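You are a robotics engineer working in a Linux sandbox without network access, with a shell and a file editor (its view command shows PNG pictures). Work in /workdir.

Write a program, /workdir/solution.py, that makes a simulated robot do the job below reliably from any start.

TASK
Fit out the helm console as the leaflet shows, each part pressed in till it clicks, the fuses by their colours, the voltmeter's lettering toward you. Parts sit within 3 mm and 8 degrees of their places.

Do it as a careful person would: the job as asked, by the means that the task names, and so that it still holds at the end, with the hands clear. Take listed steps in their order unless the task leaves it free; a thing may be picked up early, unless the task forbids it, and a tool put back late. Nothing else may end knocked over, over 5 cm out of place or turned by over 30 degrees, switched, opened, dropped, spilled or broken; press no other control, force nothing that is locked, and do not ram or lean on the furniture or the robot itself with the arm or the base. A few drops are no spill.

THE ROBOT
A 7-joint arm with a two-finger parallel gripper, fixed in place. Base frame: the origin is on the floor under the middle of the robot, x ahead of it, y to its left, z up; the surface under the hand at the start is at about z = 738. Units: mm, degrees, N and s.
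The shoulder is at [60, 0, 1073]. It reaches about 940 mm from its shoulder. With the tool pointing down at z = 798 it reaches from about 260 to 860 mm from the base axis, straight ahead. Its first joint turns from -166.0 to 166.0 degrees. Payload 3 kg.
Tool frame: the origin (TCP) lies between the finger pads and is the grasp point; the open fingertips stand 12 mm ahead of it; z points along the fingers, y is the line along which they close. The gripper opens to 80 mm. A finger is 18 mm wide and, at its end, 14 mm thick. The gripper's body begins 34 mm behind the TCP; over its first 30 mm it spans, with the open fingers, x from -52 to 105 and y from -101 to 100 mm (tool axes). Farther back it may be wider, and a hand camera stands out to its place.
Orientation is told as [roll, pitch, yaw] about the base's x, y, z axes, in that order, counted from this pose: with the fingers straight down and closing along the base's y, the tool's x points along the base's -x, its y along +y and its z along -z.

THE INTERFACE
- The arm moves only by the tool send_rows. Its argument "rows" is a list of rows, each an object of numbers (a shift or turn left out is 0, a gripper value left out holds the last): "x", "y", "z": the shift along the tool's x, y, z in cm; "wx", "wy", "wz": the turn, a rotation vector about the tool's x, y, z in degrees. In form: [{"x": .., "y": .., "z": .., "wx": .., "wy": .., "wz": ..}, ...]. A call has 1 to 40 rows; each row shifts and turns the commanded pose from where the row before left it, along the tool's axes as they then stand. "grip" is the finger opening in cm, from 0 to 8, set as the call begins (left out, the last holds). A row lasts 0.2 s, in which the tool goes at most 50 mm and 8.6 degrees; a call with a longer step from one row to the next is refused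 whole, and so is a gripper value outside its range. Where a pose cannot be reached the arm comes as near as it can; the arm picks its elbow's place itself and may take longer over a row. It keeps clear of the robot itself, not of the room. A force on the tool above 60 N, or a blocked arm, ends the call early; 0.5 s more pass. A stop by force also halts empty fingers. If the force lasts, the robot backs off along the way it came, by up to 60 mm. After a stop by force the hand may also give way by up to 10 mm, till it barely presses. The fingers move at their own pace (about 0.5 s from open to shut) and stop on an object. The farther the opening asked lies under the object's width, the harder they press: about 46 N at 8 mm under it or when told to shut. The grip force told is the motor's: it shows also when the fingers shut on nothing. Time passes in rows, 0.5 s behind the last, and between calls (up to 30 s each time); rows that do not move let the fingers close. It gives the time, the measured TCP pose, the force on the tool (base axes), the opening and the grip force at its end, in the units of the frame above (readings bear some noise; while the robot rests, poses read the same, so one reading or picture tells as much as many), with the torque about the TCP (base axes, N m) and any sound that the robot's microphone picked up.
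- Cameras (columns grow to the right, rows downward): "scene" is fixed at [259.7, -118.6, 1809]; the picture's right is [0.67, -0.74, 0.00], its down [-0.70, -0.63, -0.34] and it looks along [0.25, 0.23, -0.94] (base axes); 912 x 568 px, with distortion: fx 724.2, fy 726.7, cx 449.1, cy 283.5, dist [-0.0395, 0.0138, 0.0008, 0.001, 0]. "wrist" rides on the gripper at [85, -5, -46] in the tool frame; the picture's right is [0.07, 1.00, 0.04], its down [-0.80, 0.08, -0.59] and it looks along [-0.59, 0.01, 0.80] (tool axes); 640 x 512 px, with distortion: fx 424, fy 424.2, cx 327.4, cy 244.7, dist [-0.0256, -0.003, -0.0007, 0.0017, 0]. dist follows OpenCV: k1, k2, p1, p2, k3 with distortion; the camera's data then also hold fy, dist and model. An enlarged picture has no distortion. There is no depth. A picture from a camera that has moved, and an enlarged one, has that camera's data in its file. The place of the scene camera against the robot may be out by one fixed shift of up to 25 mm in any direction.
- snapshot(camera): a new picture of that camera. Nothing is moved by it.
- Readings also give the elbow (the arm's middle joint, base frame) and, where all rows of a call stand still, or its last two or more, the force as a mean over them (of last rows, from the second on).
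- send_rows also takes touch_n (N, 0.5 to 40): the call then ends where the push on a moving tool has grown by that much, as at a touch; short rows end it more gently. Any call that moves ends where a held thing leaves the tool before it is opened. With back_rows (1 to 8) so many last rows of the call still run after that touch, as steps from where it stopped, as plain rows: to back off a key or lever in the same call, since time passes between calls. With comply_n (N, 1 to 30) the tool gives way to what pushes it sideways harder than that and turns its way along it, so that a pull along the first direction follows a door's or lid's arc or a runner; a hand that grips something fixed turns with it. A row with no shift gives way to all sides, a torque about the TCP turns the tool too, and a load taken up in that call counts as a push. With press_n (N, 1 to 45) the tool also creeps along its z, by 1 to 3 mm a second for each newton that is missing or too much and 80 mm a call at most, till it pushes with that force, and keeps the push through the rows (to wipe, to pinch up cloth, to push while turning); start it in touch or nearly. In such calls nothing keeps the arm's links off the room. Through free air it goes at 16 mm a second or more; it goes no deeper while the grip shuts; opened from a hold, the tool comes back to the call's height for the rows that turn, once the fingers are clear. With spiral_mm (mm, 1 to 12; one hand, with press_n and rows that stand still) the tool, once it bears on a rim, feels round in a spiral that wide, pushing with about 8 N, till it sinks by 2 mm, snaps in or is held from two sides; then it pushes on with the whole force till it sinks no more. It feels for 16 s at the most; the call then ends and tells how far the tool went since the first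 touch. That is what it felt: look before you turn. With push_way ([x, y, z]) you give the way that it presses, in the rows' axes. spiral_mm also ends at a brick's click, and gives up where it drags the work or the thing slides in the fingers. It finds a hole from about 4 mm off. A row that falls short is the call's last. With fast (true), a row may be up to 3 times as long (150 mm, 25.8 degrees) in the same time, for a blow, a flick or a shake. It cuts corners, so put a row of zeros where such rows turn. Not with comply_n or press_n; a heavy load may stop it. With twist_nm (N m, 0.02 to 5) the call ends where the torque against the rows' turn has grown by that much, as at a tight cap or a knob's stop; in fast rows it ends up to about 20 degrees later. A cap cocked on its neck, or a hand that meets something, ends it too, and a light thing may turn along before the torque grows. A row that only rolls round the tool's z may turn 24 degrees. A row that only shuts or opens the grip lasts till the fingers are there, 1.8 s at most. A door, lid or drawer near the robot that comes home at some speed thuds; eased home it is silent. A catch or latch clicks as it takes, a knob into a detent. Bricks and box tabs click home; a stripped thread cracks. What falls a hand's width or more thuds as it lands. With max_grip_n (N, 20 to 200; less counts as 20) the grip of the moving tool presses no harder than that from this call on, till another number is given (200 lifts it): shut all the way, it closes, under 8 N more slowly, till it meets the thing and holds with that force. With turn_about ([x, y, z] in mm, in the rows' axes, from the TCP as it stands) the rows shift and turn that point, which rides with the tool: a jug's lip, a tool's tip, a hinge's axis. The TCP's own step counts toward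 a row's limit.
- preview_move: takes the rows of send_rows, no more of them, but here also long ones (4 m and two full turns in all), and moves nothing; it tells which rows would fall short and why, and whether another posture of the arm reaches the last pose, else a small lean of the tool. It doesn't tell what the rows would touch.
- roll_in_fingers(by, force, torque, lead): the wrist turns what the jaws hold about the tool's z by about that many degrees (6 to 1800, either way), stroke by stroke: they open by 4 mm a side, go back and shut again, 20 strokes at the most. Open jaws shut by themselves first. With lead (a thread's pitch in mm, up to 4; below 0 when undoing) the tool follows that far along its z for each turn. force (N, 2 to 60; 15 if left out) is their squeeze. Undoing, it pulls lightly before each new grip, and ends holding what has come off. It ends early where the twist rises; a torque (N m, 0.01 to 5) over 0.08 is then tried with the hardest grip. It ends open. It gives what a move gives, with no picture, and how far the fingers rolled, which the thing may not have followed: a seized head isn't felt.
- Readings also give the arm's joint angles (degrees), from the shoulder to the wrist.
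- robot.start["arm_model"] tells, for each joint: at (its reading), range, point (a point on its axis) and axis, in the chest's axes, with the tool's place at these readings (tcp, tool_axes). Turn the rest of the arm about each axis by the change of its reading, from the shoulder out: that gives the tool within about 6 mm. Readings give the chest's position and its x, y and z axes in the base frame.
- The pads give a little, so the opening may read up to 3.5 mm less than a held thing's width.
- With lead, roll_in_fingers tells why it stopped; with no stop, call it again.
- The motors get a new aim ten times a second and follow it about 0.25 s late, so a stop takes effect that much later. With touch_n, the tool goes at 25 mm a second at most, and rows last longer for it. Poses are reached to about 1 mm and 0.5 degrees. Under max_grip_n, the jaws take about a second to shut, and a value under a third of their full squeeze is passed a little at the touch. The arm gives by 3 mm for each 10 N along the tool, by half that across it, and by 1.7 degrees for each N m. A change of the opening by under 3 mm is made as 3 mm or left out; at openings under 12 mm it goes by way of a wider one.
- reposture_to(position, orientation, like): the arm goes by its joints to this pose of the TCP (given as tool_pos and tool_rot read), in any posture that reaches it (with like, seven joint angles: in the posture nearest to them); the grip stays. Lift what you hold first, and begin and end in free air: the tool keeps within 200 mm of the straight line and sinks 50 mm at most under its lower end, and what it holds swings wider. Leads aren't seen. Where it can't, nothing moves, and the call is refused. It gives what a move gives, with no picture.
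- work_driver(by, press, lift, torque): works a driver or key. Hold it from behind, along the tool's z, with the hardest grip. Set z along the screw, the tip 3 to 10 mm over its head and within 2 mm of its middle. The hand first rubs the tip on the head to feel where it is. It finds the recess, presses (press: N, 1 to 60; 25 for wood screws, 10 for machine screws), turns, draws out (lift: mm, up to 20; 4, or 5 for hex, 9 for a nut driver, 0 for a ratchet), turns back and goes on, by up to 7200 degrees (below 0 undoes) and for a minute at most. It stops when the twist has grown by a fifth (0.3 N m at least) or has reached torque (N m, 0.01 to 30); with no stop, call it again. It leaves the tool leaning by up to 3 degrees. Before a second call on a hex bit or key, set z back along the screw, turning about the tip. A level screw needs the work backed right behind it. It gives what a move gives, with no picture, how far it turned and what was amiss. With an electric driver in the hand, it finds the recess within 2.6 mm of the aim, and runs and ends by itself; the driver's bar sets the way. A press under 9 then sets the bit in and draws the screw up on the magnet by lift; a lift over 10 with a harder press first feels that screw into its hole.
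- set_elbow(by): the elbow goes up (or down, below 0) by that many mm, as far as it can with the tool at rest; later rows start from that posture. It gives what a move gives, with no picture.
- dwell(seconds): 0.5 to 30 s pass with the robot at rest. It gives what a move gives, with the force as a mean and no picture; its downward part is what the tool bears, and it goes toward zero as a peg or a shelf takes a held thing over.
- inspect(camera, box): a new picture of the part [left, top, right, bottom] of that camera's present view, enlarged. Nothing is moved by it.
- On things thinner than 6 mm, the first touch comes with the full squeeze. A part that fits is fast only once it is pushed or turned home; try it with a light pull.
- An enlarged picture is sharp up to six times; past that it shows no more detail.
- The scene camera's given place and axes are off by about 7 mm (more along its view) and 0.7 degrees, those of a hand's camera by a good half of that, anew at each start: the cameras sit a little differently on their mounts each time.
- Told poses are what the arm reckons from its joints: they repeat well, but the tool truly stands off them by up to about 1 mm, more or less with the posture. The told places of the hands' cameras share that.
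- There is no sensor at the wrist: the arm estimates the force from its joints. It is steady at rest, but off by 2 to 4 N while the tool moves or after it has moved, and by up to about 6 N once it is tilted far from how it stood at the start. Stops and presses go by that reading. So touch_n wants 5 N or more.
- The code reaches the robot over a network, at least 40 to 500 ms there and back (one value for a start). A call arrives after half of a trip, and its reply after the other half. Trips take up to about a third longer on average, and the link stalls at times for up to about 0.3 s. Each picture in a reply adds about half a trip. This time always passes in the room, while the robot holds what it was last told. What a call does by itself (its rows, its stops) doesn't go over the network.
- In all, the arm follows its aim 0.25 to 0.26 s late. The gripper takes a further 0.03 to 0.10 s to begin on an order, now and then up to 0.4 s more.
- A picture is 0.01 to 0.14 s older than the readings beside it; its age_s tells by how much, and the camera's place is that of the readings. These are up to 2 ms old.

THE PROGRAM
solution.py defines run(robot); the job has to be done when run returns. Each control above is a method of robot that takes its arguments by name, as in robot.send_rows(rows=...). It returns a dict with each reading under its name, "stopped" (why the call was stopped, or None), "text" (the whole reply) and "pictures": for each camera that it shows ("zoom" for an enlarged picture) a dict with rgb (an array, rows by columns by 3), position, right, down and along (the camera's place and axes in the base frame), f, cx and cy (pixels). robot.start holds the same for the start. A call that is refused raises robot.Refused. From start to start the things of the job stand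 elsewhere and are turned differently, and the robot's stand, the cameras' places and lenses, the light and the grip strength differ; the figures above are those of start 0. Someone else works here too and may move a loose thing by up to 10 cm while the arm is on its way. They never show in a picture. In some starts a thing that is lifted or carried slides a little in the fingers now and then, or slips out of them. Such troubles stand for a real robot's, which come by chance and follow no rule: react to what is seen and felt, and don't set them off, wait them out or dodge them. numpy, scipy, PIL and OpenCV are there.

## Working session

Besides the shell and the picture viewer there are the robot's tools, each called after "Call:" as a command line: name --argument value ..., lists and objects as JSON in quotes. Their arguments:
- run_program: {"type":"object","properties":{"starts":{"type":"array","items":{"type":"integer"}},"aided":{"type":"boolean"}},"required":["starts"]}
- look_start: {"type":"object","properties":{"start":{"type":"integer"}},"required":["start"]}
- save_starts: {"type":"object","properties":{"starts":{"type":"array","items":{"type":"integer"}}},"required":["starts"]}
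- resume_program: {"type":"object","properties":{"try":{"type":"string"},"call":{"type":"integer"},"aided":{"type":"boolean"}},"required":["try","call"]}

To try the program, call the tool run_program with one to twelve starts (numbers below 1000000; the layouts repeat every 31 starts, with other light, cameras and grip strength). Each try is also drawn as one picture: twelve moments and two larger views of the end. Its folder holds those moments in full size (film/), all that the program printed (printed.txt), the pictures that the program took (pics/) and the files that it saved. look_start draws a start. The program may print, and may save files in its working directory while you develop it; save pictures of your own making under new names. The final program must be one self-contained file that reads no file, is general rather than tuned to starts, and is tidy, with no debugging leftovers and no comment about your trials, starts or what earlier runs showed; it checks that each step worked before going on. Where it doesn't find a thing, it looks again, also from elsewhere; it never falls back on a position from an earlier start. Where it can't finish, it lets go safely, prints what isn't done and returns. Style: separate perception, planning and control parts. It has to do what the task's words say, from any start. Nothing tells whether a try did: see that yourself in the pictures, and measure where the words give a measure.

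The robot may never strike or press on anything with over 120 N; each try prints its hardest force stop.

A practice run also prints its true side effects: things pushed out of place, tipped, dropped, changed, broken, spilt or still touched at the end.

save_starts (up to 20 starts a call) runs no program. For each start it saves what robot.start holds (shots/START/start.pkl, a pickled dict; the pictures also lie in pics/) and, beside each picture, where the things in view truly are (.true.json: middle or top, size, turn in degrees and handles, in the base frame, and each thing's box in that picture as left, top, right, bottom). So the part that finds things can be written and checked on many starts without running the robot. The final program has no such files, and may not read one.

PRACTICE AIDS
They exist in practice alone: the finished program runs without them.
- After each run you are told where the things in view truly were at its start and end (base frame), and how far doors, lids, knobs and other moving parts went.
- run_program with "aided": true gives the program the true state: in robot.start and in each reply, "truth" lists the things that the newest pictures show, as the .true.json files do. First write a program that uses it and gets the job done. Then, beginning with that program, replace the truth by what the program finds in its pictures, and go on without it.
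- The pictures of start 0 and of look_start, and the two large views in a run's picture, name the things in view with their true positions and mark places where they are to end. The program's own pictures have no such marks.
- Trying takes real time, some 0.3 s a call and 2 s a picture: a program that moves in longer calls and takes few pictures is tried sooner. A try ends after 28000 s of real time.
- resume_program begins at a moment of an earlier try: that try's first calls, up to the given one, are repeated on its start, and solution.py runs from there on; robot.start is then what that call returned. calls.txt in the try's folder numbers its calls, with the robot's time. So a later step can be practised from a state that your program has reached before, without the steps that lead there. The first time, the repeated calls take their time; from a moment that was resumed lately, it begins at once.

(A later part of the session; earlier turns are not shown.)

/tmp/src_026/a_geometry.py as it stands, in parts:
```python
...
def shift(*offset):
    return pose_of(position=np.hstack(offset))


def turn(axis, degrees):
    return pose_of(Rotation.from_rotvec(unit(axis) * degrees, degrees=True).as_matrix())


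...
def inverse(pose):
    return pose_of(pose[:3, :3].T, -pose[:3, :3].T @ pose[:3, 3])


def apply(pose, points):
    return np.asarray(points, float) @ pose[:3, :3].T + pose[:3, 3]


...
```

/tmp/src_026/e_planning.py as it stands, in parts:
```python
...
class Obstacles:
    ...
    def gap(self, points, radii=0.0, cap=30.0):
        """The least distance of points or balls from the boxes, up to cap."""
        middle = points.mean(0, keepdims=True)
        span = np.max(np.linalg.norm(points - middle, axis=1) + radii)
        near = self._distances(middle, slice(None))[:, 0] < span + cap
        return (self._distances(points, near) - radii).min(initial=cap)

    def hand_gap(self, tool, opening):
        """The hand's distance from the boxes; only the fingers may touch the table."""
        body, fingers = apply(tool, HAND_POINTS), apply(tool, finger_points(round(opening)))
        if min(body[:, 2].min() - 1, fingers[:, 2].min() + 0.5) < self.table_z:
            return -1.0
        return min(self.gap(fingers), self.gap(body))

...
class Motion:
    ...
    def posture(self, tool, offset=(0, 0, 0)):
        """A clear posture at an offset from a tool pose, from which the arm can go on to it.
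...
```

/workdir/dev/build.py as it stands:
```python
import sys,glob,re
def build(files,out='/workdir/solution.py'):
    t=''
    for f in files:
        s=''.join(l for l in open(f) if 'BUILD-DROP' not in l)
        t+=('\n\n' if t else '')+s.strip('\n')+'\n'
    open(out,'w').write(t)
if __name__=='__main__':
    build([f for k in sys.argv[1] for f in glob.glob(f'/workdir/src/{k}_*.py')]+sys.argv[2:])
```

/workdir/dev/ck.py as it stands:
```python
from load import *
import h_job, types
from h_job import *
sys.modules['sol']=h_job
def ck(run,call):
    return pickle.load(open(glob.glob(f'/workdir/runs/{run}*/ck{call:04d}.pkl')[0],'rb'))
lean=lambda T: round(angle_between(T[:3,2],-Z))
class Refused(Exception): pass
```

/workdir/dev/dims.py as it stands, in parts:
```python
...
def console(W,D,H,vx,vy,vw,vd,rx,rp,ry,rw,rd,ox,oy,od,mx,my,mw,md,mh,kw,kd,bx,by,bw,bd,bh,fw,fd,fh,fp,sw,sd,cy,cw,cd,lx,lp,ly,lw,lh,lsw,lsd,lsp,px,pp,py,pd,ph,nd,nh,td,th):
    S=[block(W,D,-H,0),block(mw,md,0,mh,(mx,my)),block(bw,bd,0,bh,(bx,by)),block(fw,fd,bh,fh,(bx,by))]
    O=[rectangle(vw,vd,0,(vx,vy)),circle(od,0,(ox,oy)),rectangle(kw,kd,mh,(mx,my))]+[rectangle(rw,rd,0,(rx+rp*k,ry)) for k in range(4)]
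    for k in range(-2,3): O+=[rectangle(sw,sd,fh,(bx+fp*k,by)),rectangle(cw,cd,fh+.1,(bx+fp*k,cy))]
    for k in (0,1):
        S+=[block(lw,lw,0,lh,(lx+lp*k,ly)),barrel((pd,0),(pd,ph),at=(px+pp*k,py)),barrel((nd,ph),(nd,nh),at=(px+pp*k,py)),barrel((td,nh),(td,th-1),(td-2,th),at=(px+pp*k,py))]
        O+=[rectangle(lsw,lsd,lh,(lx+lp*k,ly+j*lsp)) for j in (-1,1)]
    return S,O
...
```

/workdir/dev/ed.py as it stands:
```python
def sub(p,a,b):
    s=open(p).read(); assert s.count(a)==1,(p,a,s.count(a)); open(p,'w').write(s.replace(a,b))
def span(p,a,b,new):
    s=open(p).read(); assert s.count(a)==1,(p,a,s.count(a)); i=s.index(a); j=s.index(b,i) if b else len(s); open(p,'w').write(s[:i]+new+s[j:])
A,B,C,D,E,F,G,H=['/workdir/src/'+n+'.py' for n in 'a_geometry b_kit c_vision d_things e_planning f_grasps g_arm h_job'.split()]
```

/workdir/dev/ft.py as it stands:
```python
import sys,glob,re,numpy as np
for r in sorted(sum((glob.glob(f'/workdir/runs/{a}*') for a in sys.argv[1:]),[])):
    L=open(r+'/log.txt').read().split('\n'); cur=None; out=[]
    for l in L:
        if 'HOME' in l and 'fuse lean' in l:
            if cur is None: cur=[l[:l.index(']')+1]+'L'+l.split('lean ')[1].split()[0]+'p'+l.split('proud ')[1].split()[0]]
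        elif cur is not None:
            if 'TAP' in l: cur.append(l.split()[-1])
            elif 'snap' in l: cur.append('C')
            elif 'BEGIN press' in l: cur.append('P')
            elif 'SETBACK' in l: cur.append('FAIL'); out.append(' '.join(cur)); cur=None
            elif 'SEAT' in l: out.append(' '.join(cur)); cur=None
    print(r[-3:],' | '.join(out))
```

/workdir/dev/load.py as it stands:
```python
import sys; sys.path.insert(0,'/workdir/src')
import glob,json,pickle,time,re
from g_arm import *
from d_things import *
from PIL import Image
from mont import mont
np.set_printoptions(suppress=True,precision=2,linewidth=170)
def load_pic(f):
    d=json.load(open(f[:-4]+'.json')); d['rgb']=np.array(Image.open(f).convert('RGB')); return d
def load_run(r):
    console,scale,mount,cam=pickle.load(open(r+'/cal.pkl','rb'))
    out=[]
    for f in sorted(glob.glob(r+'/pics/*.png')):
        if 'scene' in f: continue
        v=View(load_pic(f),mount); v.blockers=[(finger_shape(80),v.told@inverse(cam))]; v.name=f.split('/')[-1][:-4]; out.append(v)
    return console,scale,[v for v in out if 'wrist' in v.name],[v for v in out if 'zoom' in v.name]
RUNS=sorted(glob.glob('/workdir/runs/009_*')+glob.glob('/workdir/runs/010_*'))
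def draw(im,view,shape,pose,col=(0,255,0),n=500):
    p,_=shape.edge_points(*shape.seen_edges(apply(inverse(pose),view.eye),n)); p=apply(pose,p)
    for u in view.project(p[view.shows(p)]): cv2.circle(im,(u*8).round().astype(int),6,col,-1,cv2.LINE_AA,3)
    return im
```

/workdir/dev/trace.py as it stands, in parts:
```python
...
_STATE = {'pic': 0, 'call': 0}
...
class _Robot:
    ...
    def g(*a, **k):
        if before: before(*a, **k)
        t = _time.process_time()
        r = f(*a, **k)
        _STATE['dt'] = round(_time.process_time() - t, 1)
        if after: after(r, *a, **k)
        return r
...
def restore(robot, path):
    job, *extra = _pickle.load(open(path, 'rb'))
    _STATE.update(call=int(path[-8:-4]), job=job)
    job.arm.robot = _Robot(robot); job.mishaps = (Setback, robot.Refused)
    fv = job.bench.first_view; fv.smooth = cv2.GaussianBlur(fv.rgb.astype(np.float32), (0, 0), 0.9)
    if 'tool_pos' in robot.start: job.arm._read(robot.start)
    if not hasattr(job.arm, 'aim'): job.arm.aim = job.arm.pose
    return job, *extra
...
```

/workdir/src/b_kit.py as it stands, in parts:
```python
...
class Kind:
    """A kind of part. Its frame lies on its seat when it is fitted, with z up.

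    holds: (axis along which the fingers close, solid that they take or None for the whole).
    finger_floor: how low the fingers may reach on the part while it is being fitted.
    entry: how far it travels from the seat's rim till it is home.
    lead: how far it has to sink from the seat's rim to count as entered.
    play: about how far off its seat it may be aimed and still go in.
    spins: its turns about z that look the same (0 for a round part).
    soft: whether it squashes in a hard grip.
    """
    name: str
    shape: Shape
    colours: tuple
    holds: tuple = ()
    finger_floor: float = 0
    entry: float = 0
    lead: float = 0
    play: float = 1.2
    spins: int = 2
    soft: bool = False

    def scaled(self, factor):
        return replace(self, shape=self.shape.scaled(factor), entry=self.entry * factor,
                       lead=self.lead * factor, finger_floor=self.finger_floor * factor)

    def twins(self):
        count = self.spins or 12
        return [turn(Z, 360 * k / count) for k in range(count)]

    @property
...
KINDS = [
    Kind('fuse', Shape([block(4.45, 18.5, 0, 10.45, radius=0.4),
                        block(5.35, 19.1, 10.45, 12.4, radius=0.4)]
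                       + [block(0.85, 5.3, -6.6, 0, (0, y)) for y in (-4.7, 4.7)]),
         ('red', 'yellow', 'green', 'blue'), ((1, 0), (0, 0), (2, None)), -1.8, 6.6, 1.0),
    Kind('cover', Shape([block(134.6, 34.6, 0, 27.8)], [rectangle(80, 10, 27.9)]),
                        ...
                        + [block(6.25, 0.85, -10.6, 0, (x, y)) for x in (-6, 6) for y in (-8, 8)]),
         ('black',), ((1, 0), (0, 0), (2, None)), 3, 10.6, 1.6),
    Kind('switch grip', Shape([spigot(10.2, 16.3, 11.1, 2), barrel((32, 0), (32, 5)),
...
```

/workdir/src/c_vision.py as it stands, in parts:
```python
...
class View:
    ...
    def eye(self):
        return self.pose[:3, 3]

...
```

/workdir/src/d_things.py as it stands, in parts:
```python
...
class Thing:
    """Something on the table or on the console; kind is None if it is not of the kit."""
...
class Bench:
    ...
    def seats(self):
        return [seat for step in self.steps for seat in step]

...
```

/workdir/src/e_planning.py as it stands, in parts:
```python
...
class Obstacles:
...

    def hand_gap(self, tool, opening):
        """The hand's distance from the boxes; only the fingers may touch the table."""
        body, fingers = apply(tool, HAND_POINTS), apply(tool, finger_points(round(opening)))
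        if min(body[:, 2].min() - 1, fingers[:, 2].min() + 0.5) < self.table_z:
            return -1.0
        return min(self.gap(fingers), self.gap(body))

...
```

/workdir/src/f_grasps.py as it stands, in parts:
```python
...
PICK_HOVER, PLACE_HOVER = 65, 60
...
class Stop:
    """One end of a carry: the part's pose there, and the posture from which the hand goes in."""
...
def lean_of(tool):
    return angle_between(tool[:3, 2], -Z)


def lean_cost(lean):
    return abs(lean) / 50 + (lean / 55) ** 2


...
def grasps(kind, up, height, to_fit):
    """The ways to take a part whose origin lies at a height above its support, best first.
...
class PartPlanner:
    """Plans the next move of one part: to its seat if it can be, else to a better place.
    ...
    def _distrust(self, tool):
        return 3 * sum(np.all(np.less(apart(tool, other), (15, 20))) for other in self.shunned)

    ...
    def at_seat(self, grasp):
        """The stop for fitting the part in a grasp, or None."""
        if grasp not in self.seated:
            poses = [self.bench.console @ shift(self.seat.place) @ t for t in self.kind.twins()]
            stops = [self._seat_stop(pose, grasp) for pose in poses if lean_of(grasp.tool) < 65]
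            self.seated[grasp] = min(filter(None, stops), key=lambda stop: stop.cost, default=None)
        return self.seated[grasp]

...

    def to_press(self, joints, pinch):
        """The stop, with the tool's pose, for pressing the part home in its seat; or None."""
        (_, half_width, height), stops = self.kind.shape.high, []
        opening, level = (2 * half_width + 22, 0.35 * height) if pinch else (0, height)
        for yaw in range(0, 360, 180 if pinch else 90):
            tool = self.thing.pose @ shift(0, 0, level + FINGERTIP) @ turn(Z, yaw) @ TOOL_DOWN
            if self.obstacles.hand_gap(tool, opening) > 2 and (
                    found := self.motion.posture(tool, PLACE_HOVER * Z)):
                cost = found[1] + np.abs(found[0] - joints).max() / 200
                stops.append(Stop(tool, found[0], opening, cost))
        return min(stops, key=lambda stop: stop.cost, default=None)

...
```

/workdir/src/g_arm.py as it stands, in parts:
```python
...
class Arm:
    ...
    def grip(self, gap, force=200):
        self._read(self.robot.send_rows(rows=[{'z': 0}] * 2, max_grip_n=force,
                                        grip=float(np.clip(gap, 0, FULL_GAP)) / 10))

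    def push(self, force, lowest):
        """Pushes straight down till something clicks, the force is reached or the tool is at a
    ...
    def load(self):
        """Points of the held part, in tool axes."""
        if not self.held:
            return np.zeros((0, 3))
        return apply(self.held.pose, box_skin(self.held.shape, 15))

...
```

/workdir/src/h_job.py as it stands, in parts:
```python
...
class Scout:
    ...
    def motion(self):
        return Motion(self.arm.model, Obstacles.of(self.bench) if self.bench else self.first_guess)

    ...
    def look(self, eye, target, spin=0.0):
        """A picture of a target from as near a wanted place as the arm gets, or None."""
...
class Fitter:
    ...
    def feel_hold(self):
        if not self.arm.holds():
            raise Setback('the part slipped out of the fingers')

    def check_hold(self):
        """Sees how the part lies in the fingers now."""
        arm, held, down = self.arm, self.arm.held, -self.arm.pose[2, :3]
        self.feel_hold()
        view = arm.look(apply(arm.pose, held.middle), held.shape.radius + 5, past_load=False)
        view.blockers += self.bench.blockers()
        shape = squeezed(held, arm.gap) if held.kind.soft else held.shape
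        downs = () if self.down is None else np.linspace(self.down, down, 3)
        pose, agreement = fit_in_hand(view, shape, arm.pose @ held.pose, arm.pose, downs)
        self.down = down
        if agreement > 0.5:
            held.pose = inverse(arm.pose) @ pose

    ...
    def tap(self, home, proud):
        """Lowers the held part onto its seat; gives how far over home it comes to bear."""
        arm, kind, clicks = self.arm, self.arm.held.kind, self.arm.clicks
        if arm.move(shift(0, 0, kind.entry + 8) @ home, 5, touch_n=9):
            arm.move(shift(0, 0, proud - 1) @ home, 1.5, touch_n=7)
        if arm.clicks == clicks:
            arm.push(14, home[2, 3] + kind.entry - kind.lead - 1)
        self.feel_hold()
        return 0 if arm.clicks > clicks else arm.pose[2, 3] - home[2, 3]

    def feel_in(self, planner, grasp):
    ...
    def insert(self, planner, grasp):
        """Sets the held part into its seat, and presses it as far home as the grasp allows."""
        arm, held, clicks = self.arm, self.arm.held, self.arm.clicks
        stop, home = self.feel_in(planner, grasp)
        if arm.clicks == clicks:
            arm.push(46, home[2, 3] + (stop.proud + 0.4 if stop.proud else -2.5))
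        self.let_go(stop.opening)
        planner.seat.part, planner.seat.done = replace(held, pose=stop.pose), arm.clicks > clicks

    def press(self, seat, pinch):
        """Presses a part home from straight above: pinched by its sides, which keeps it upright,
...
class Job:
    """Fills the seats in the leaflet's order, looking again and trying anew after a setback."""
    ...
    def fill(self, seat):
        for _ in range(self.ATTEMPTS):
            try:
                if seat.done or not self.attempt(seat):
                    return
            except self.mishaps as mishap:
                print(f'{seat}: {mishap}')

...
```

View /tmp/m.png

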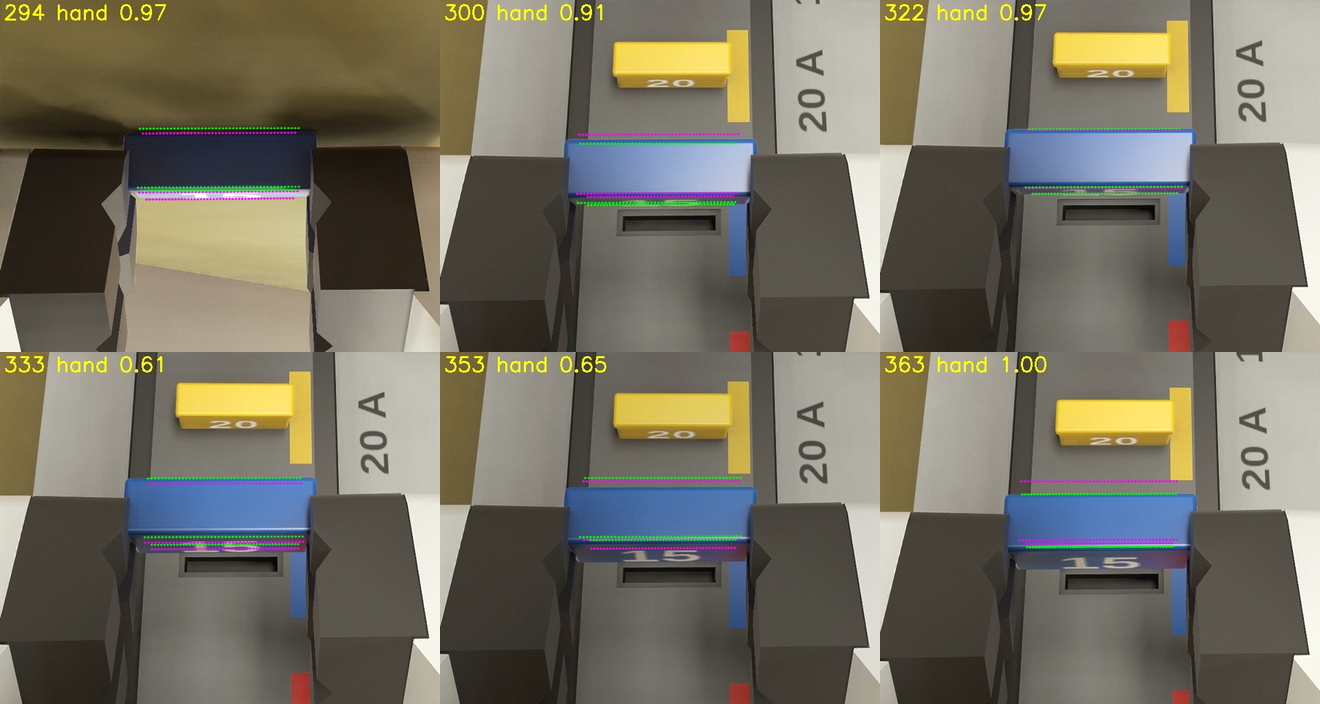

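```bash
cd /workdir/dev; python3 - <<'EOF'
from ed import *
span(F,"            poses = [self.bench.console @ shift(self.seat.place) @ t for t","    def to_press(",'''            place = self.bench.console @ shift(self.seat.place)
            stops = [self._seat_stop(place @ twin @ self._tipped(grasp), grasp)
                     for twin in self.kind.twins() if lean_of(grasp.tool) < 65]
            self.seated[grasp] = min(filter(None, stops), key=lambda stop: stop.cost, default=None)
        return self.seated[grasp]

    def _tipped(self, grasp):
        """A flat part goes into its slot a little tipped, which lifts the hand off the console."""
        if not grasp.on_table:
            return np.eye(4)
        foot = shift(0, 0, -self.kind.entry)
        return foot @ turn(np.cross(Z, grasp.tool[:3, 2]), 6) @ inverse(foot)

    def _seat_stop(self, pose, grasp):
        kind, opening, graze = self.kind, grasp.width + 6, 1.8 * grasp.on_table
        for proud in np.linspace(0, min(0.6 * kind.entry, kind.entry - kind.lead - 1), 9):
            tool = shift(0, 0, proud) @ pose @ grasp.tool
            if all(self.obstacles.hand_gap(shift(0, 0, up) @ tool, opening, graze) > margin
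                   for up, margin in ((0, 1), (12, 2))):
                found = self.motion.posture(tool, (PLACE_HOVER - proud) * Z)
                seen_end_on = grasp.on_table and lean_of(grasp.tool) > 48
                cost = (lean_cost(lean_of(tool)) + self._distrust(tool) + 4 * seen_end_on
                        + (0.5 if kind.stands else 3) * (proud > 0) + 2 * proud / kind.entry)
                return found and Stop(pose, found[0], opening, found[1] + cost, proud)
        return None

''')
sub(E,'''    def hand_gap(self, tool, opening):
        """The hand's distance from the boxes; only the fingers may touch the table."""''','''    def hand_gap(self, tool, opening, graze=0.0):
        """The hand's distance from the boxes; only the fingers may touch the table.

        graze: how much nearer the fingers may come than the rest of the hand.
        """''')
sub(E,"min(self.gap(fingers), self.gap(body))","min(self.gap(fingers) + graze, self.gap(body))")
sub(B,"-1.8, 6.6, 1.0),","-1.8, 6.6, 2.3),")
sub(B,"3, 10.6, 1.6),","3, 10.6, 2.6),")
span(H,"        if arm.clicks == clicks:\n            arm.push(14,","        self.feel_hold()\n        return 0",'''        if arm.clicks == clicks:
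            arm.push(14, rim - kind.lead - 1)
        if arm.clicks == clicks and kind.bladed and rim - kind.lead < arm.pose[2, 3] < rim - 0.5:
            arm.push(46, rim - kind.lead - 0.5)
''')
sub(H,"""        arm, kind, clicks = self.arm, self.arm.held.kind, self.arm.clicks
""","""        arm, kind, clicks = self.arm, self.arm.held.kind, self.arm.clicks
        rim = home[2, 3] + kind.entry
""")
sub(B,"""    soft: whether it squashes in a hard grip.
""","""    soft: whether it squashes in a hard grip.
    bladed: whether it goes stiffly from the very mouth of its seat.
""")
sub(B,"""    soft: bool = False
""","""    soft: bool = False
    bladed: bool = False
""")
sub(B,"""         ('red', 'yellow', 'green', 'blue'), ((1, 0), (0, 0), (2, None)), -1.8, 6.6, 2.3),""","""         ('red', 'yellow', 'green', 'blue'), ((1, 0), (0, 0), (2, None)), -1.8, 6.6, 2.3,
         bladed=True),""")
sub(B,"3, 10.6, 2.6),","3, 10.6, 2.6, bladed=True),")
sub(H,"""        arm, held, clicks = self.arm, self.arm.held, self.arm.clicks
        stop, home""","""        arm, seat, held, clicks = self.arm, planner.seat, self.arm.held, self.arm.clicks
        stop, home""")
sub(H,"""        planner.seat.part, planner.seat.done = replace(held, pose=stop.pose), arm.clicks > clicks
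""","""        seat.part = replace(held, pose=self.bench.console @ shift(seat.place))
        seat.done = arm.clicks > clicks
""")
EOF
cat > t63.py <<'EOF'
from ck import *
import os
for r in sorted(glob.glob('/workdir/runs/031_*'))+sorted(glob.glob('/workdir/runs/028_*')):
    cks=sorted(glob.glob(r+'/ck*.pkl')); job=pickle.load(open(cks[1],'rb'))[0]; b=job.bench
    kind=next(k for k in KINDS if k.name=='fuse').scaled(b.scale); rest=next(x for x in kind.rests if abs(x[2,0])>.9)
    gs=grasps(kind,rest[2,:3],rest[2,3],True); out=[]
    for s in b.steps[0]:
        s.kind=kind
        p=PartPlanner(job.arm.model,b,Thing(kind,kind.shape,rest),s)
        o=sorted(((round(float(g.cost+st.cost),1),lean(g.tool),round(float(st.proud),1)) for g in gs if (st:=p.at_seat(g))))
        out.append(f"{o[0]}x{sum(x[0]<o[0][0]+1 for x in o)}")
        s.part=Thing(kind,kind.shape,b.console@shift(s.place))
    print(r[-3:],*out)
EOF
python3 t63.py
```

```text
186 (4.5, 36, 0.0)x2 (4.5, 36, 0.0)x2 (4.5, 36, 0.0)x2 (4.5, 36, 0.0)x2 (4.5, 36, 0.0)x2
187 (4.1, 36, 0.0)x2 (4.1, 36, 0.0)x2 (4.1, 36, 0.0)x2 (4.1, 36, 0.0)x2 (4.1, 36, 0.0)x2
188 (4.1, 36, 0.0)x2 (4.1, 36, 0.0)x2 (4.1, 36, 0.0)x2 (4.1, 36, 0.0)x2 (4.1, 36, 0.0)x2
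189 (4.4, 36, 0.0)x2 (4.4, 36, 0.0)x2 (4.4, 36, 0.0)x2 (4.4, 36, 0.0)x2 (4.4, 36, 0.0)x3
190 (4.2, 36, 0.0)x2 (4.2, 36, 0.0)x2 (4.2, 36, 0.0)x2 (4.2, 36, 0.0)x2 (4.2, 36, 0.0)x3
191 (4.5, 36, 0.0)x2 (4.5, 36, 0.0)x2 (4.5, 36, 0.0)x2 (4.5, 36, 0.0)x2 (4.5, 36, 0.0)x2
192 (4.0, 36, 0.0)x2 (4.0, 36, 0.0)x2 (4.0, 36, 0.0)x2 (4.0, 36, 0.0)x2 (4.0, 36, 0.0)x2
193 (4.2, 36, 0.0)x2 (4.2, 36, 0.0)x2 (4.2, 36, 0.0)x2 (4.2, 36, 0.0)x2 (4.2, 36, 0.0)x3
194 (4.1, 36, 0.0)x2 (4.1, 36, 0.0)x2 (4.1, 36, 0.0)x2 (4.1, 36, 0.0)x2 (4.1, 36, 0.0)x2
195 (4.1, 36, 0.0)x2 (4.1, 36, 0.0)x2 (4.1, 36, 0.0)x2 (4.1, 36, 0.0)x2 (4.1, 36, 0.0)x2
196 (4.3, 36, 0.0)x2 (4.3, 36, 0.0)x2 (4.3, 36, 0.0)x2 (4.3, 36, 0.0)x2 (4.3, 36, 0.0)x3
197 (4.2, 36, 0.0)x2 (4.2, 36, 0.0)x2 (4.2, 36, 0.0)x2 (4.2, 36, 0.0)x2 (4.2, 36, 0.0)x3
175 (4.4, 36, 0.0)x2 (4.4, 36, 0.0)x2 (4.4, 36, 0.0)x2 (4.4, 36, 0.0)x2 (4.4, 36, 0.0)x3
176 (4.3, 36, 0.0)x2 (4.3, 36, 0.0)x2 (4.3, 36, 0.0)x2 (4.3, 36, 0.0)x2 (4.3, 36, 0.0)x3
177 (4.2, 36, 0.0)x2 (4.2, 36, 0.0)x2 (4.2, 36, 0.0)x2 (4.2, 36, 0.0)x2 (4.2, 36, 0.0)x2
178 (4.2, 36, 0.0)x2 (4.2, 36, 0.0)x2 (4.2, 36, 0.0)x2 (4.2, 36, 0.0)x2 (4.2, 36, 0.0)x3
179 (4.3, 36, 0.0)x2 (4.3, 36, 0.0)x2 (4.3, 36, 0.0)x2 (4.3, 36, 0.0)x2 (4.3, 36, 0.0)x3
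180 (4.1, 36, 0.0)x2 (4.1, 36, 0.0)x2 (4.1, 36, 0.0)x2 (4.1, 36, 0.0)x2 (4.1, 36, 0.0)x2
```

```bash
cd /workdir; cat > dev/x2.py <<'EOF'
def _work(self):
    for seat in self.bench.steps[0]: self.fill(seat)
Job.work = _work
def _report(self):
    b = self.bench
    print([s.done for s in b.steps[0]], [(apply(inverse(b.console), t['centre']).round(1).tolist()[2], t.get('tilt')) for t in _STATE['truth'] if 'blade' in t['name'] and t['centre'][2] > b.console[2, 3]], round(14.9 * b.scale, 1))
Job.report = _report
EOF
python3 dev/build.py abcdefgh dev/trace.py dev/x2.py
```

```text
(no output)
```

Call:
run_program --starts '[187,188,193,195,176,175]' --aided true

```text
start 187: the program ran to its end; ended at 499 s after 329 calls; force stops 0; side effects: none; picture: runs/034_start187/film.png
truly, at the start (base frame, mm): lamp rocker middle [729.0, 152.0, 758.0], turned 160.0 degrees; lamp rocker middle [655.0, 73.0, 758.0], turned -46.0 degrees; lamp rocker middle [748.0, 323.0, 758.0], turned -45.0 degrees; horn rocker middle [540.0, 154.0, 758.0], turned -40.0 degrees; voltmeter middle [467.0, 275.0, 761.0], turned -173.0 degrees; power outlet barrel middle [609.0, 326.0, 766.0], turned 67.0 degrees; main switch grip middle [416.0, -332.0, 762.0], turned -88.0 degrees; cube relay middle [679.0, 169.0, 760.0], turned -86.0 degrees; cube relay middle [697.0, 271.0, 760.0], turned -125.0 degrees; terminal boot middle [699.0, -310.0, 756.0], turned 128.0 degrees; terminal boot middle [442.0, -104.0, 756.0], turned 168.0 degrees; blade fuse middle [499.0, -394.0, 748.0], turned 130.0 degrees; blade fuse middle [703.0, -377.0, 748.0], turned -91.0 degrees; blade fuse middle [413.0, -424.0, 748.0], turned 1.0 degrees; blade fuse middle [543.0, -291.0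, 748.0], turned 26.0 degrees; blade fuse middle [640.0, -349.0, 748.0], turned -119.0 degrees
truly, at the end (base frame, mm): lamp rocker middle [729.0, 152.0, 758.0], turned 160.0 degrees; lamp rocker middle [655.0, 73.0, 758.0], turned -46.0 degrees; lamp rocker middle [748.0, 323.0, 758.0], turned -45.0 degrees; horn rocker middle [540.0, 154.0, 758.0], turned -40.0 degrees; voltmeter middle [467.0, 275.0, 761.0], turned -173.0 degrees; power outlet barrel middle [609.0, 326.0, 766.0], turned 67.0 degrees; main switch grip middle [416.0, -332.0, 762.0], turned -88.0 degrees; cube relay middle [679.0, 169.0, 760.0], turned -86.0 degrees; cube relay middle [697.0, 271.0, 760.0], turned -125.0 degrees; terminal boot middle [699.0, -310.0, 756.0], turned 128.0 degrees; terminal boot middle [442.0, -104.0, 756.0], turned 168.0 degrees; blade fuse middle [691.0, -2.0, 803.0], turned -96.0 degrees; blade fuse middle [689.0, -27.0, 803.0], turned -96.0 degrees; blade fuse middle [686.0, -52.0, 803.0], turned -95.0 degrees; blade fuse middle [683.0, -78.0, 803.0], turned 85.0 degrees; blade fuse middle [681.0, -102.0, 803.0], turned -95.0 degrees
[True, True, True, True, True] [(16.0, 7), (16.0, 6), (16.0, 7), (16.0, 6), (16.0, 5)] 15.5

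start 188: the program ran to its end; ended at 525 s after 367 calls; force stops 1, the hardest at 63 N; side effects: none; picture: runs/034_start188/film.png
truly, at the start (base frame, mm): lamp rocker middle [325.0, 828.0, 761.0], turned -163.0 degrees; lamp rocker middle [176.0, 618.0, 761.0], turned -84.0 degrees; lamp rocker middle [18.0, 600.0, 761.0], turned -91.0 degrees; horn rocker middle [331.0, 718.0, 761.0], turned -171.0 degrees; voltmeter middle [120.0, 531.0, 763.0], turned 24.0 degrees; power outlet barrel middle [256.0, 687.0, 769.0], turned -166.0 degrees; main switch grip middle [290.0, 343.0, 765.0], turned -133.0 degrees; cube relay middle [174.0, 402.0, 763.0], turned -71.0 degrees; cube relay middle [217.0, 567.0, 763.0], turned 108.0 degrees; terminal boot middle [327.0, 225.0, 759.0], turned 173.0 degrees; terminal boot middle [399.0, 201.0, 759.0], turned 93.0 degrees; blade fuse middle [435.0, 242.0, 751.0], turned -45.0 degrees; blade fuse middle [609.0, 357.0, 751.0], turned 14.0 degrees; blade fuse middle [609.0, 90.0, 751.0], turned -78.0 degrees; blade fuse middle [528.0, 288.0, 751.0], turned 0.0 degrees; blade fuse middle [568.0, 152.0, 751.0], turned 149.0 degrees
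truly, at the end (base frame, mm): lamp rocker middle [325.0, 828.0, 761.0], turned -163.0 degrees; lamp rocker middle [176.0, 618.0, 761.0], turned -84.0 degrees; lamp rocker middle [18.0, 600.0, 761.0], turned -91.0 degrees; horn rocker middle [331.0, 718.0, 761.0], turned -171.0 degrees; voltmeter middle [120.0, 531.0, 763.0], turned 24.0 degrees; power outlet barrel middle [256.0, 687.0, 769.0], turned -166.0 degrees; main switch grip middle [290.0, 343.0, 765.0], turned -133.0 degrees; cube relay middle [174.0, 402.0, 763.0], turned -71.0 degrees; cube relay middle [217.0, 567.0, 763.0], turned 108.0 degrees; terminal boot middle [327.0, 225.0, 759.0], turned 173.0 degrees; terminal boot middle [399.0, 201.0, 759.0], turned 93.0 degrees; blade fuse middle [433.0, 510.0, 807.0], turned -39.0 degrees; blade fuse middle [393.0, 542.0, 807.0], turned -39.0 degrees; blade fuse middle [413.0, 526.0, 807.0], turned -38.0 degrees; blade fuse middle [374.0, 557.0, 806.0], turned -39.0 degrees; blade fuse middle [453.0, 495.0, 806.0], turned -38.0 degrees
[True, True, True, True, True] [(17.0, 5), (17.0, 7), (17.0, 4), (15.9, 6), (16.0, 6)] 15.7

start 193: the program ran to its end; ended at 540 s after 336 calls; force stops 1, the hardest at 60 N; side effects: none; picture: runs/034_start193/film.png
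truly, at the start (base frame, mm): lamp rocker middle [-14.0, 629.0, 747.0], turned -42.0 degrees; lamp rocker middle [362.0, 662.0, 747.0], turned -18.0 degrees; lamp rocker middle [570.0, 145.0, 747.0], turned -32.0 degrees; horn rocker middle [44.0, 815.0, 747.0], turned 73.0 degrees; voltmeter middle [184.0, 692.0, 750.0], turned 21.0 degrees; power outlet barrel middle [71.0, 731.0, 756.0], turned 61.0 degrees; main switch grip middle [284.0, 694.0, 752.0], turned -60.0 degrees; cube relay middle [162.0, 755.0, 750.0], turned -163.0 degrees; cube relay middle [189.0, 608.0, 750.0], turned 46.0 degrees; terminal boot middle [553.0, 264.0, 746.0], turned 154.0 degrees; terminal boot middle [138.0, 483.0, 746.0], turned 42.0 degrees; blade fuse middle [510.0, 224.0, 738.0], turned -91.0 degrees; blade fuse middle [300.0, 277.0, 738.0], turned -78.0 degrees; blade fuse middle [453.0, 313.0, 738.0], turned -176.0 degrees; blade fuse middle [620.0, 382.0, 738.0], turned -67.0 degrees; blade fuse middle [379.0, 188.0, 738.0], turned -135.0 degrees
truly, at the end (base frame, mm): lamp rocker middle [-14.0, 629.0, 747.0], turned -42.0 degrees; lamp rocker middle [362.0, 662.0, 747.0], turned -18.0 degrees; lamp rocker middle [570.0, 145.0, 747.0], turned -32.0 degrees; horn rocker middle [44.0, 815.0, 747.0], turned 73.0 degrees; voltmeter middle [184.0, 692.0, 750.0], turned 21.0 degrees; power outlet barrel middle [71.0, 731.0, 756.0], turned 61.0 degrees; main switch grip middle [284.0, 694.0, 752.0], turned -60.0 degrees; cube relay middle [162.0, 755.0, 750.0], turned -163.0 degrees; cube relay middle [189.0, 608.0, 750.0], turned 46.0 degrees; terminal boot middle [626.0, 203.0, 746.0], turned 157.0 degrees; terminal boot middle [138.0, 483.0, 746.0], turned 42.0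 degrees; blade fuse middle [360.0, 571.0, 791.0], turned -40.0 degrees; blade fuse middle [323.0, 602.0, 791.0], turned -40.0 degrees; blade fuse middle [342.0, 587.0, 791.0], turned -40.0 degrees; blade fuse middle [304.0, 618.0, 791.0], turned -40.0 degrees; blade fuse middle [378.0, 556.0, 791.0], turned -40.0 degrees
[True, True, True, True, True] [(15.8, 3), (15.7, 3), (15.7, 5), (15.6, 5), (15.8, 3)] 15.0

start 195: the program ran to its end; ended at 553 s after 374 calls; force stops 0; side effects: none; picture: runs/034_start195/film.png
truly, at the start (base frame, mm): lamp rocker middle [668.0, 315.0, 744.0], turned -93.0 degrees; lamp rocker middle [397.0, 207.0, 744.0], turned -48.0 degrees; lamp rocker middle [671.0, 406.0, 744.0], turned -177.0 degrees; horn rocker middle [509.0, -407.0, 744.0], turned -57.0 degrees; voltmeter middle [718.0, 183.0, 747.0], turned -26.0 degrees; power outlet barrel middle [457.0, 270.0, 753.0], turned -82.0 degrees; main switch grip middle [842.0, 253.0, 749.0], turned 6.0 degrees; cube relay middle [417.0, -125.0, 747.0], turned 106.0 degrees; cube relay middle [404.0, -10.0, 747.0], turned -55.0 degrees; terminal boot middle [550.0, 294.0, 742.0], turned -133.0 degrees; terminal boot middle [732.0, 321.0, 742.0], turned -19.0 degrees; blade fuse middle [358.0, -295.0, 734.0], turned -31.0 degrees; blade fuse middle [432.0, -187.0, 734.0], turned 2.0 degrees; blade fuse middle [381.0, -345.0, 734.0], turned -73.0 degrees; blade fuse middle [710.0, -193.0, 734.0], turned 56.0 degrees; blade fuse middle [574.0, -326.0, 734.0], turned -177.0 degrees
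truly, at the end (base frame, mm): lamp rocker middle [668.0, 315.0, 744.0], turned -93.0 degrees; lamp rocker middle [397.0, 207.0, 744.0], turned -48.0 degrees; lamp rocker middle [671.0, 406.0, 744.0], turned -177.0 degrees; horn rocker middle [509.0, -407.0, 744.0], turned -57.0 degrees; voltmeter middle [718.0, 183.0, 747.0], turned -26.0 degrees; power outlet barrel middle [457.0, 270.0, 753.0], turned -82.0 degrees; main switch grip middle [842.0, 253.0, 749.0], turned 6.0 degrees; cube relay middle [417.0, -125.0, 747.0], turned 106.0 degrees; cube relay middle [404.0, -10.0, 747.0], turned -55.0 degrees; terminal boot middle [550.0, 294.0, 742.0], turned -133.0 degrees; terminal boot middle [732.0, 321.0, 742.0], turned -19.0 degrees; blade fuse middle [633.0, 40.0, 791.0], turned -96.0 degrees; blade fuse middle [639.0, 90.0, 791.0], turned -96.0 degrees; blade fuse middle [636.0, 65.0, 791.0], turned -96.0 degrees; blade fuse middle [642.0, 116.0, 791.0], turned -96.0 degrees; blade fuse middle [630.0, 14.0, 790.0], turned -96.0 degrees
[True, True, True, True, True] [(16.4, 4), (16.4, 4), (16.4, 5), (16.3, 4), (15.5, 3)] 15.9

start 176: the program ran to its end; ended at 472 s after 333 calls; force stops 0; side effects: none; picture: runs/034_start176/film.png
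truly, at the start (base frame, mm): lamp rocker middle [112.0, 630.0, 745.0], turned 58.0 degrees; lamp rocker middle [170.0, 710.0, 745.0], turned 41.0 degrees; lamp rocker middle [482.0, 626.0, 745.0], turned -21.0 degrees; horn rocker middle [431.0, 734.0, 745.0], turned -42.0 degrees; voltmeter middle [210.0, 636.0, 748.0], turned 15.0 degrees; power outlet barrel middle [247.0, 491.0, 753.0], turned 73.0 degrees; main switch grip middle [530.0, 177.0, 749.0], turned -93.0 degrees; cube relay middle [207.0, 557.0, 747.0], turned -46.0 degrees; cube relay middle [314.0, 612.0, 747.0], turned 126.0 degrees; terminal boot middle [498.0, 61.0, 743.0], turned -157.0 degrees; terminal boot middle [217.0, 780.0, 743.0], turned -160.0 degrees; blade fuse middle [647.0, 61.0, 736.0], turned 83.0 degrees; blade fuse middle [713.0, 343.0, 736.0], turned -44.0 degrees; blade fuse middle [760.0, 278.0, 736.0], turned -151.0 degrees; blade fuse middle [666.0, 280.0, 748.0], turned 131.0 degrees; blade fuse middle [477.0, 147.0, 736.0], turned 64.0 degrees
truly, at the end (base frame, mm): lamp rocker middle [112.0, 630.0, 745.0], turned 58.0 degrees; lamp rocker middle [170.0, 710.0, 745.0], turned 41.0 degrees; lamp rocker middle [482.0, 626.0, 745.0], turned -21.0 degrees; horn rocker middle [431.0, 734.0, 745.0], turned -42.0 degrees; voltmeter middle [210.0, 636.0, 748.0], turned 15.0 degrees; power outlet barrel middle [247.0, 491.0, 753.0], turned 73.0 degrees; main switch grip middle [530.0, 177.0, 749.0], turned -93.0 degrees; cube relay middle [207.0, 557.0, 747.0], turned -46.0 degrees; cube relay middle [314.0, 612.0, 747.0], turned 126.0 degrees; terminal boot middle [498.0, 61.0, 743.0], turned -157.0 degrees; terminal boot middle [217.0, 780.0, 743.0], turned -160.0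 degrees; blade fuse middle [445.0, 523.0, 788.0], turned -51.0 degrees; blade fuse middle [460.0, 504.0, 789.0], turned -51.0 degrees; blade fuse middle [475.0, 485.0, 789.0], turned -51.0 degrees; blade fuse middle [490.0, 467.0, 788.0], turned -51.0 degrees; blade fuse middle [505.0, 449.0, 788.0], turned -51.0 degrees
blue fuse: the part slipped out of the fingers
[True, True, True, True, True] [(14.7, 5), (15.7, 4), (15.7, 4), (14.8, 0), (14.8, 5)] 14.8

start 175: the program ran to its end; ended at 455 s after 342 calls; force stops 0; side effects: none; picture: runs/034_start175/film.png
truly, at the start (base frame, mm): lamp rocker middle [393.0, 233.0, 756.0], turned -7.0 degrees; lamp rocker middle [159.0, 645.0, 756.0], turned 61.0 degrees; lamp rocker middle [221.0, 568.0, 756.0], turned -9.0 degrees; horn rocker middle [119.0, 413.0, 756.0], turned 143.0 degrees; voltmeter middle [292.0, 472.0, 759.0], turned 0.0 degrees; power outlet barrel middle [313.0, 600.0, 764.0], turned 79.0 degrees; main switch grip middle [204.0, 759.0, 760.0], turned 89.0 degrees; cube relay middle [265.0, 290.0, 758.0], turned 49.0 degrees; cube relay middle [186.0, 696.0, 758.0], turned -25.0 degrees; terminal boot middle [331.0, 745.0, 754.0], turned 18.0 degrees; terminal boot middle [500.0, 132.0, 754.0], turned -1.0 degrees; blade fuse middle [769.0, 338.0, 747.0], turned -97.0 degrees; blade fuse middle [668.0, 223.0, 747.0], turned -75.0 degrees; blade fuse middle [763.0, 205.0, 747.0], turned 76.0 degrees; blade fuse middle [651.0, 339.0, 747.0], turned 47.0 degrees; blade fuse middle [664.0, 292.0, 747.0], turned -161.0 degrees
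truly, at the end (base frame, mm): lamp rocker middle [393.0, 233.0, 756.0], turned -7.0 degrees; lamp rocker middle [159.0, 645.0, 756.0], turned 61.0 degrees; lamp rocker middle [221.0, 568.0, 756.0], turned -9.0 degrees; horn rocker middle [119.0, 413.0, 756.0], turned 143.0 degrees; voltmeter middle [292.0, 472.0, 759.0], turned 0.0 degrees; power outlet barrel middle [313.0, 600.0, 764.0], turned 79.0 degrees; main switch grip middle [204.0, 759.0, 760.0], turned 89.0 degrees; cube relay middle [265.0, 290.0, 758.0], turned 49.0 degrees; cube relay middle [186.0, 696.0, 758.0], turned -25.0 degrees; terminal boot middle [331.0, 745.0, 754.0], turned 18.0 degrees; terminal boot middle [500.0, 132.0, 754.0], turned -1.0 degrees; blade fuse middle [422.0, 484.0, 798.0], turned -47.0 degrees; blade fuse middle [438.0, 467.0, 799.0], turned -47.0 degrees; blade fuse middle [454.0, 451.0, 799.0], turned -47.0 degrees; blade fuse middle [470.0, 434.0, 799.0], turned -46.0 degrees; blade fuse middle [486.0, 417.0, 799.0], turned -46.0 degrees
[True, True, True, True, True] [(15.0, 5), (16.0, 2), (16.0, 3), (16.0, 5), (16.0, 3)] 14.3
```

```bash
cd /workdir; python3 dev/ft.py 034; ls runs/034_start187/ck* | tail -1; tail -3 runs/034_start187/calls.txt; W=110 dev/lg 034_start187 305 326 | grep -A30 HOME | sed "s/send //; s/'//g"; cat > dev/x1.py <<'EOF'
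def run(robot):
    job, = restore(robot, sorted(__import__('glob').glob('/workdir/runs/034_start187/ck*.pkl'))[-1])
    arm, b = job.arm, job.bench; arm.aim = arm.pose
    for s in b.steps[0]: s.part = Thing(s.kind, s.kind.shape, b.console @ shift(s.place), s.colour)
    def shot(tag):
        m = b.console[:3, 3]; job.scout.look(m + 250 * Z, m)
        print(tag, sorted((apply(inverse(b.console), t['centre']).round(1).tolist()[::2], t.get('tilt')) for t in _STATE['truth'] if 'blade' in t['name'] and t['centre'][2] > b.console[2, 3]))
    shot('before')
    for k, pinch in ((0, False), (1, True), (2, False), (3, True)):
        job.fitter.press(b.seats[k], pinch)
    shot('after')
EOF
python3 dev/build.py abcdefgh dev/trace.py dev/x1.py
```

```text
175 [111]L30p0.0 C 6.3 | [166]L34p0.0 C 6.3 | [219]L32p0.0 4.7 C | [256]L33p0.0 4.5 C | [322]L34p0.0 C 6.3
176 [81]L32p0.0 C 6.6 | [116]L0p0.0 3.4 C | [179]L33p0.0 -1.7 C 6.6 | [249]L33p0.0 5.3 C | [314]L37p0.0 C 6.6
187 [109]L33p0.0 C 6.9 | [142]L37p0.0 3.5 C | [182]L31p0.0 C 6.9 | [237]L32p0.0 2.8 C | [302]L31p0.0 3.0 C
188 [111]L33p0.0 3.2 C | [173]L33p0.0 6.1 C | [213]L33p0.0 3.2 C | [274]L31p0.0 C 6.9 | [343]L32p0.0 3.6 C
193 [87]L33p0.0 3.6 C | [141]L32p0.0 3.1 C | [196]L33p0.0 2.9 C | [258]L33p0.0 3.3 C | [311]L33p0.0 2.9 C
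195 [108]L34p0.0 3.7 C | [174]L37p0.0 C 7.0 | [227]L33p0.0 3.3 C | [293]L34p0.0 4.4 C | [355]L34p0.0 C 7.0
runs/034_start187/ck0284.pkl
327 495.1 s send_rows
328 498.8 s reposture_to
329 499.0 s snapshot
```

Call:
resume_program --try "034_start187" --call 328 --aided true

```text
start 187: the program ran to its end; ended at 650 s after 90 calls; force stops 0; side effects: none; picture: runs/035_start187/film.png
truly, at the start (base frame, mm): lamp rocker middle [729.0, 152.0, 758.0], turned 160.0 degrees; lamp rocker middle [655.0, 73.0, 758.0], turned -46.0 degrees; lamp rocker middle [748.0, 323.0, 758.0], turned -45.0 degrees; horn rocker middle [540.0, 154.0, 758.0], turned -40.0 degrees; voltmeter middle [467.0, 275.0, 761.0], turned -173.0 degrees; power outlet barrel middle [609.0, 326.0, 766.0], turned 67.0 degrees; main switch grip middle [416.0, -332.0, 762.0], turned -88.0 degrees; cube relay middle [679.0, 169.0, 760.0], turned -86.0 degrees; cube relay middle [697.0, 271.0, 760.0], turned -125.0 degrees; terminal boot middle [699.0, -310.0, 756.0], turned 128.0 degrees; terminal boot middle [442.0, -104.0, 756.0], turned 168.0 degrees; blade fuse middle [499.0, -394.0, 748.0], turned 130.0 degrees; blade fuse middle [703.0, -377.0, 748.0], turned -91.0 degrees; blade fuse middle [413.0, -424.0, 748.0], turned 1.0 degrees; blade fuse middle [543.0, -291.0, 748.0], turned 26.0 degrees; blade fuse middle [640.0, -349.0, 748.0], turned -119.0 degrees
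truly, at the end (base frame, mm): lamp rocker middle [729.0, 152.0, 758.0], turned 160.0 degrees; lamp rocker middle [655.0, 73.0, 758.0], turned -46.0 degrees; lamp rocker middle [748.0, 323.0, 758.0], turned -45.0 degrees; horn rocker middle [540.0, 154.0, 758.0], turned -40.0 degrees; voltmeter middle [467.0, 275.0, 761.0], turned -173.0 degrees; power outlet barrel middle [609.0, 326.0, 766.0], turned 67.0 degrees; main switch grip middle [416.0, -332.0, 762.0], turned -88.0 degrees; cube relay middle [679.0, 169.0, 760.0], turned -86.0 degrees; cube relay middle [697.0, 271.0, 760.0], turned -125.0 degrees; terminal boot middle [699.0, -310.0, 756.0], turned 128.0 degrees; terminal boot middle [442.0, -104.0, 756.0], turned 168.0 degrees; blade fuse middle [691.0, -2.0, 803.0], turned -96.0 degrees; blade fuse middle [689.0, -27.0, 803.0], turned -96.0 degrees; blade fuse middle [686.0, -53.0, 803.0], turned -96.0 degrees; blade fuse middle [684.0, -78.0, 803.0], turned 85.0 degrees; blade fuse middle [681.0, -102.0, 803.0], turned -96.0 degrees
before [([-104.4, 16.0], 7), ([-79.3, 16.0], 6), ([-54.1, 16.0], 7), ([-28.0, 16.0], 6), ([-3.9, 16.0], 5)]
after [([-104.4, 16.0], 7), ([-79.3, 16.0], 4), ([-53.1, 16.0], 0), ([-28.1, 16.0], 3), ([-3.9, 16.0], 0)]
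```

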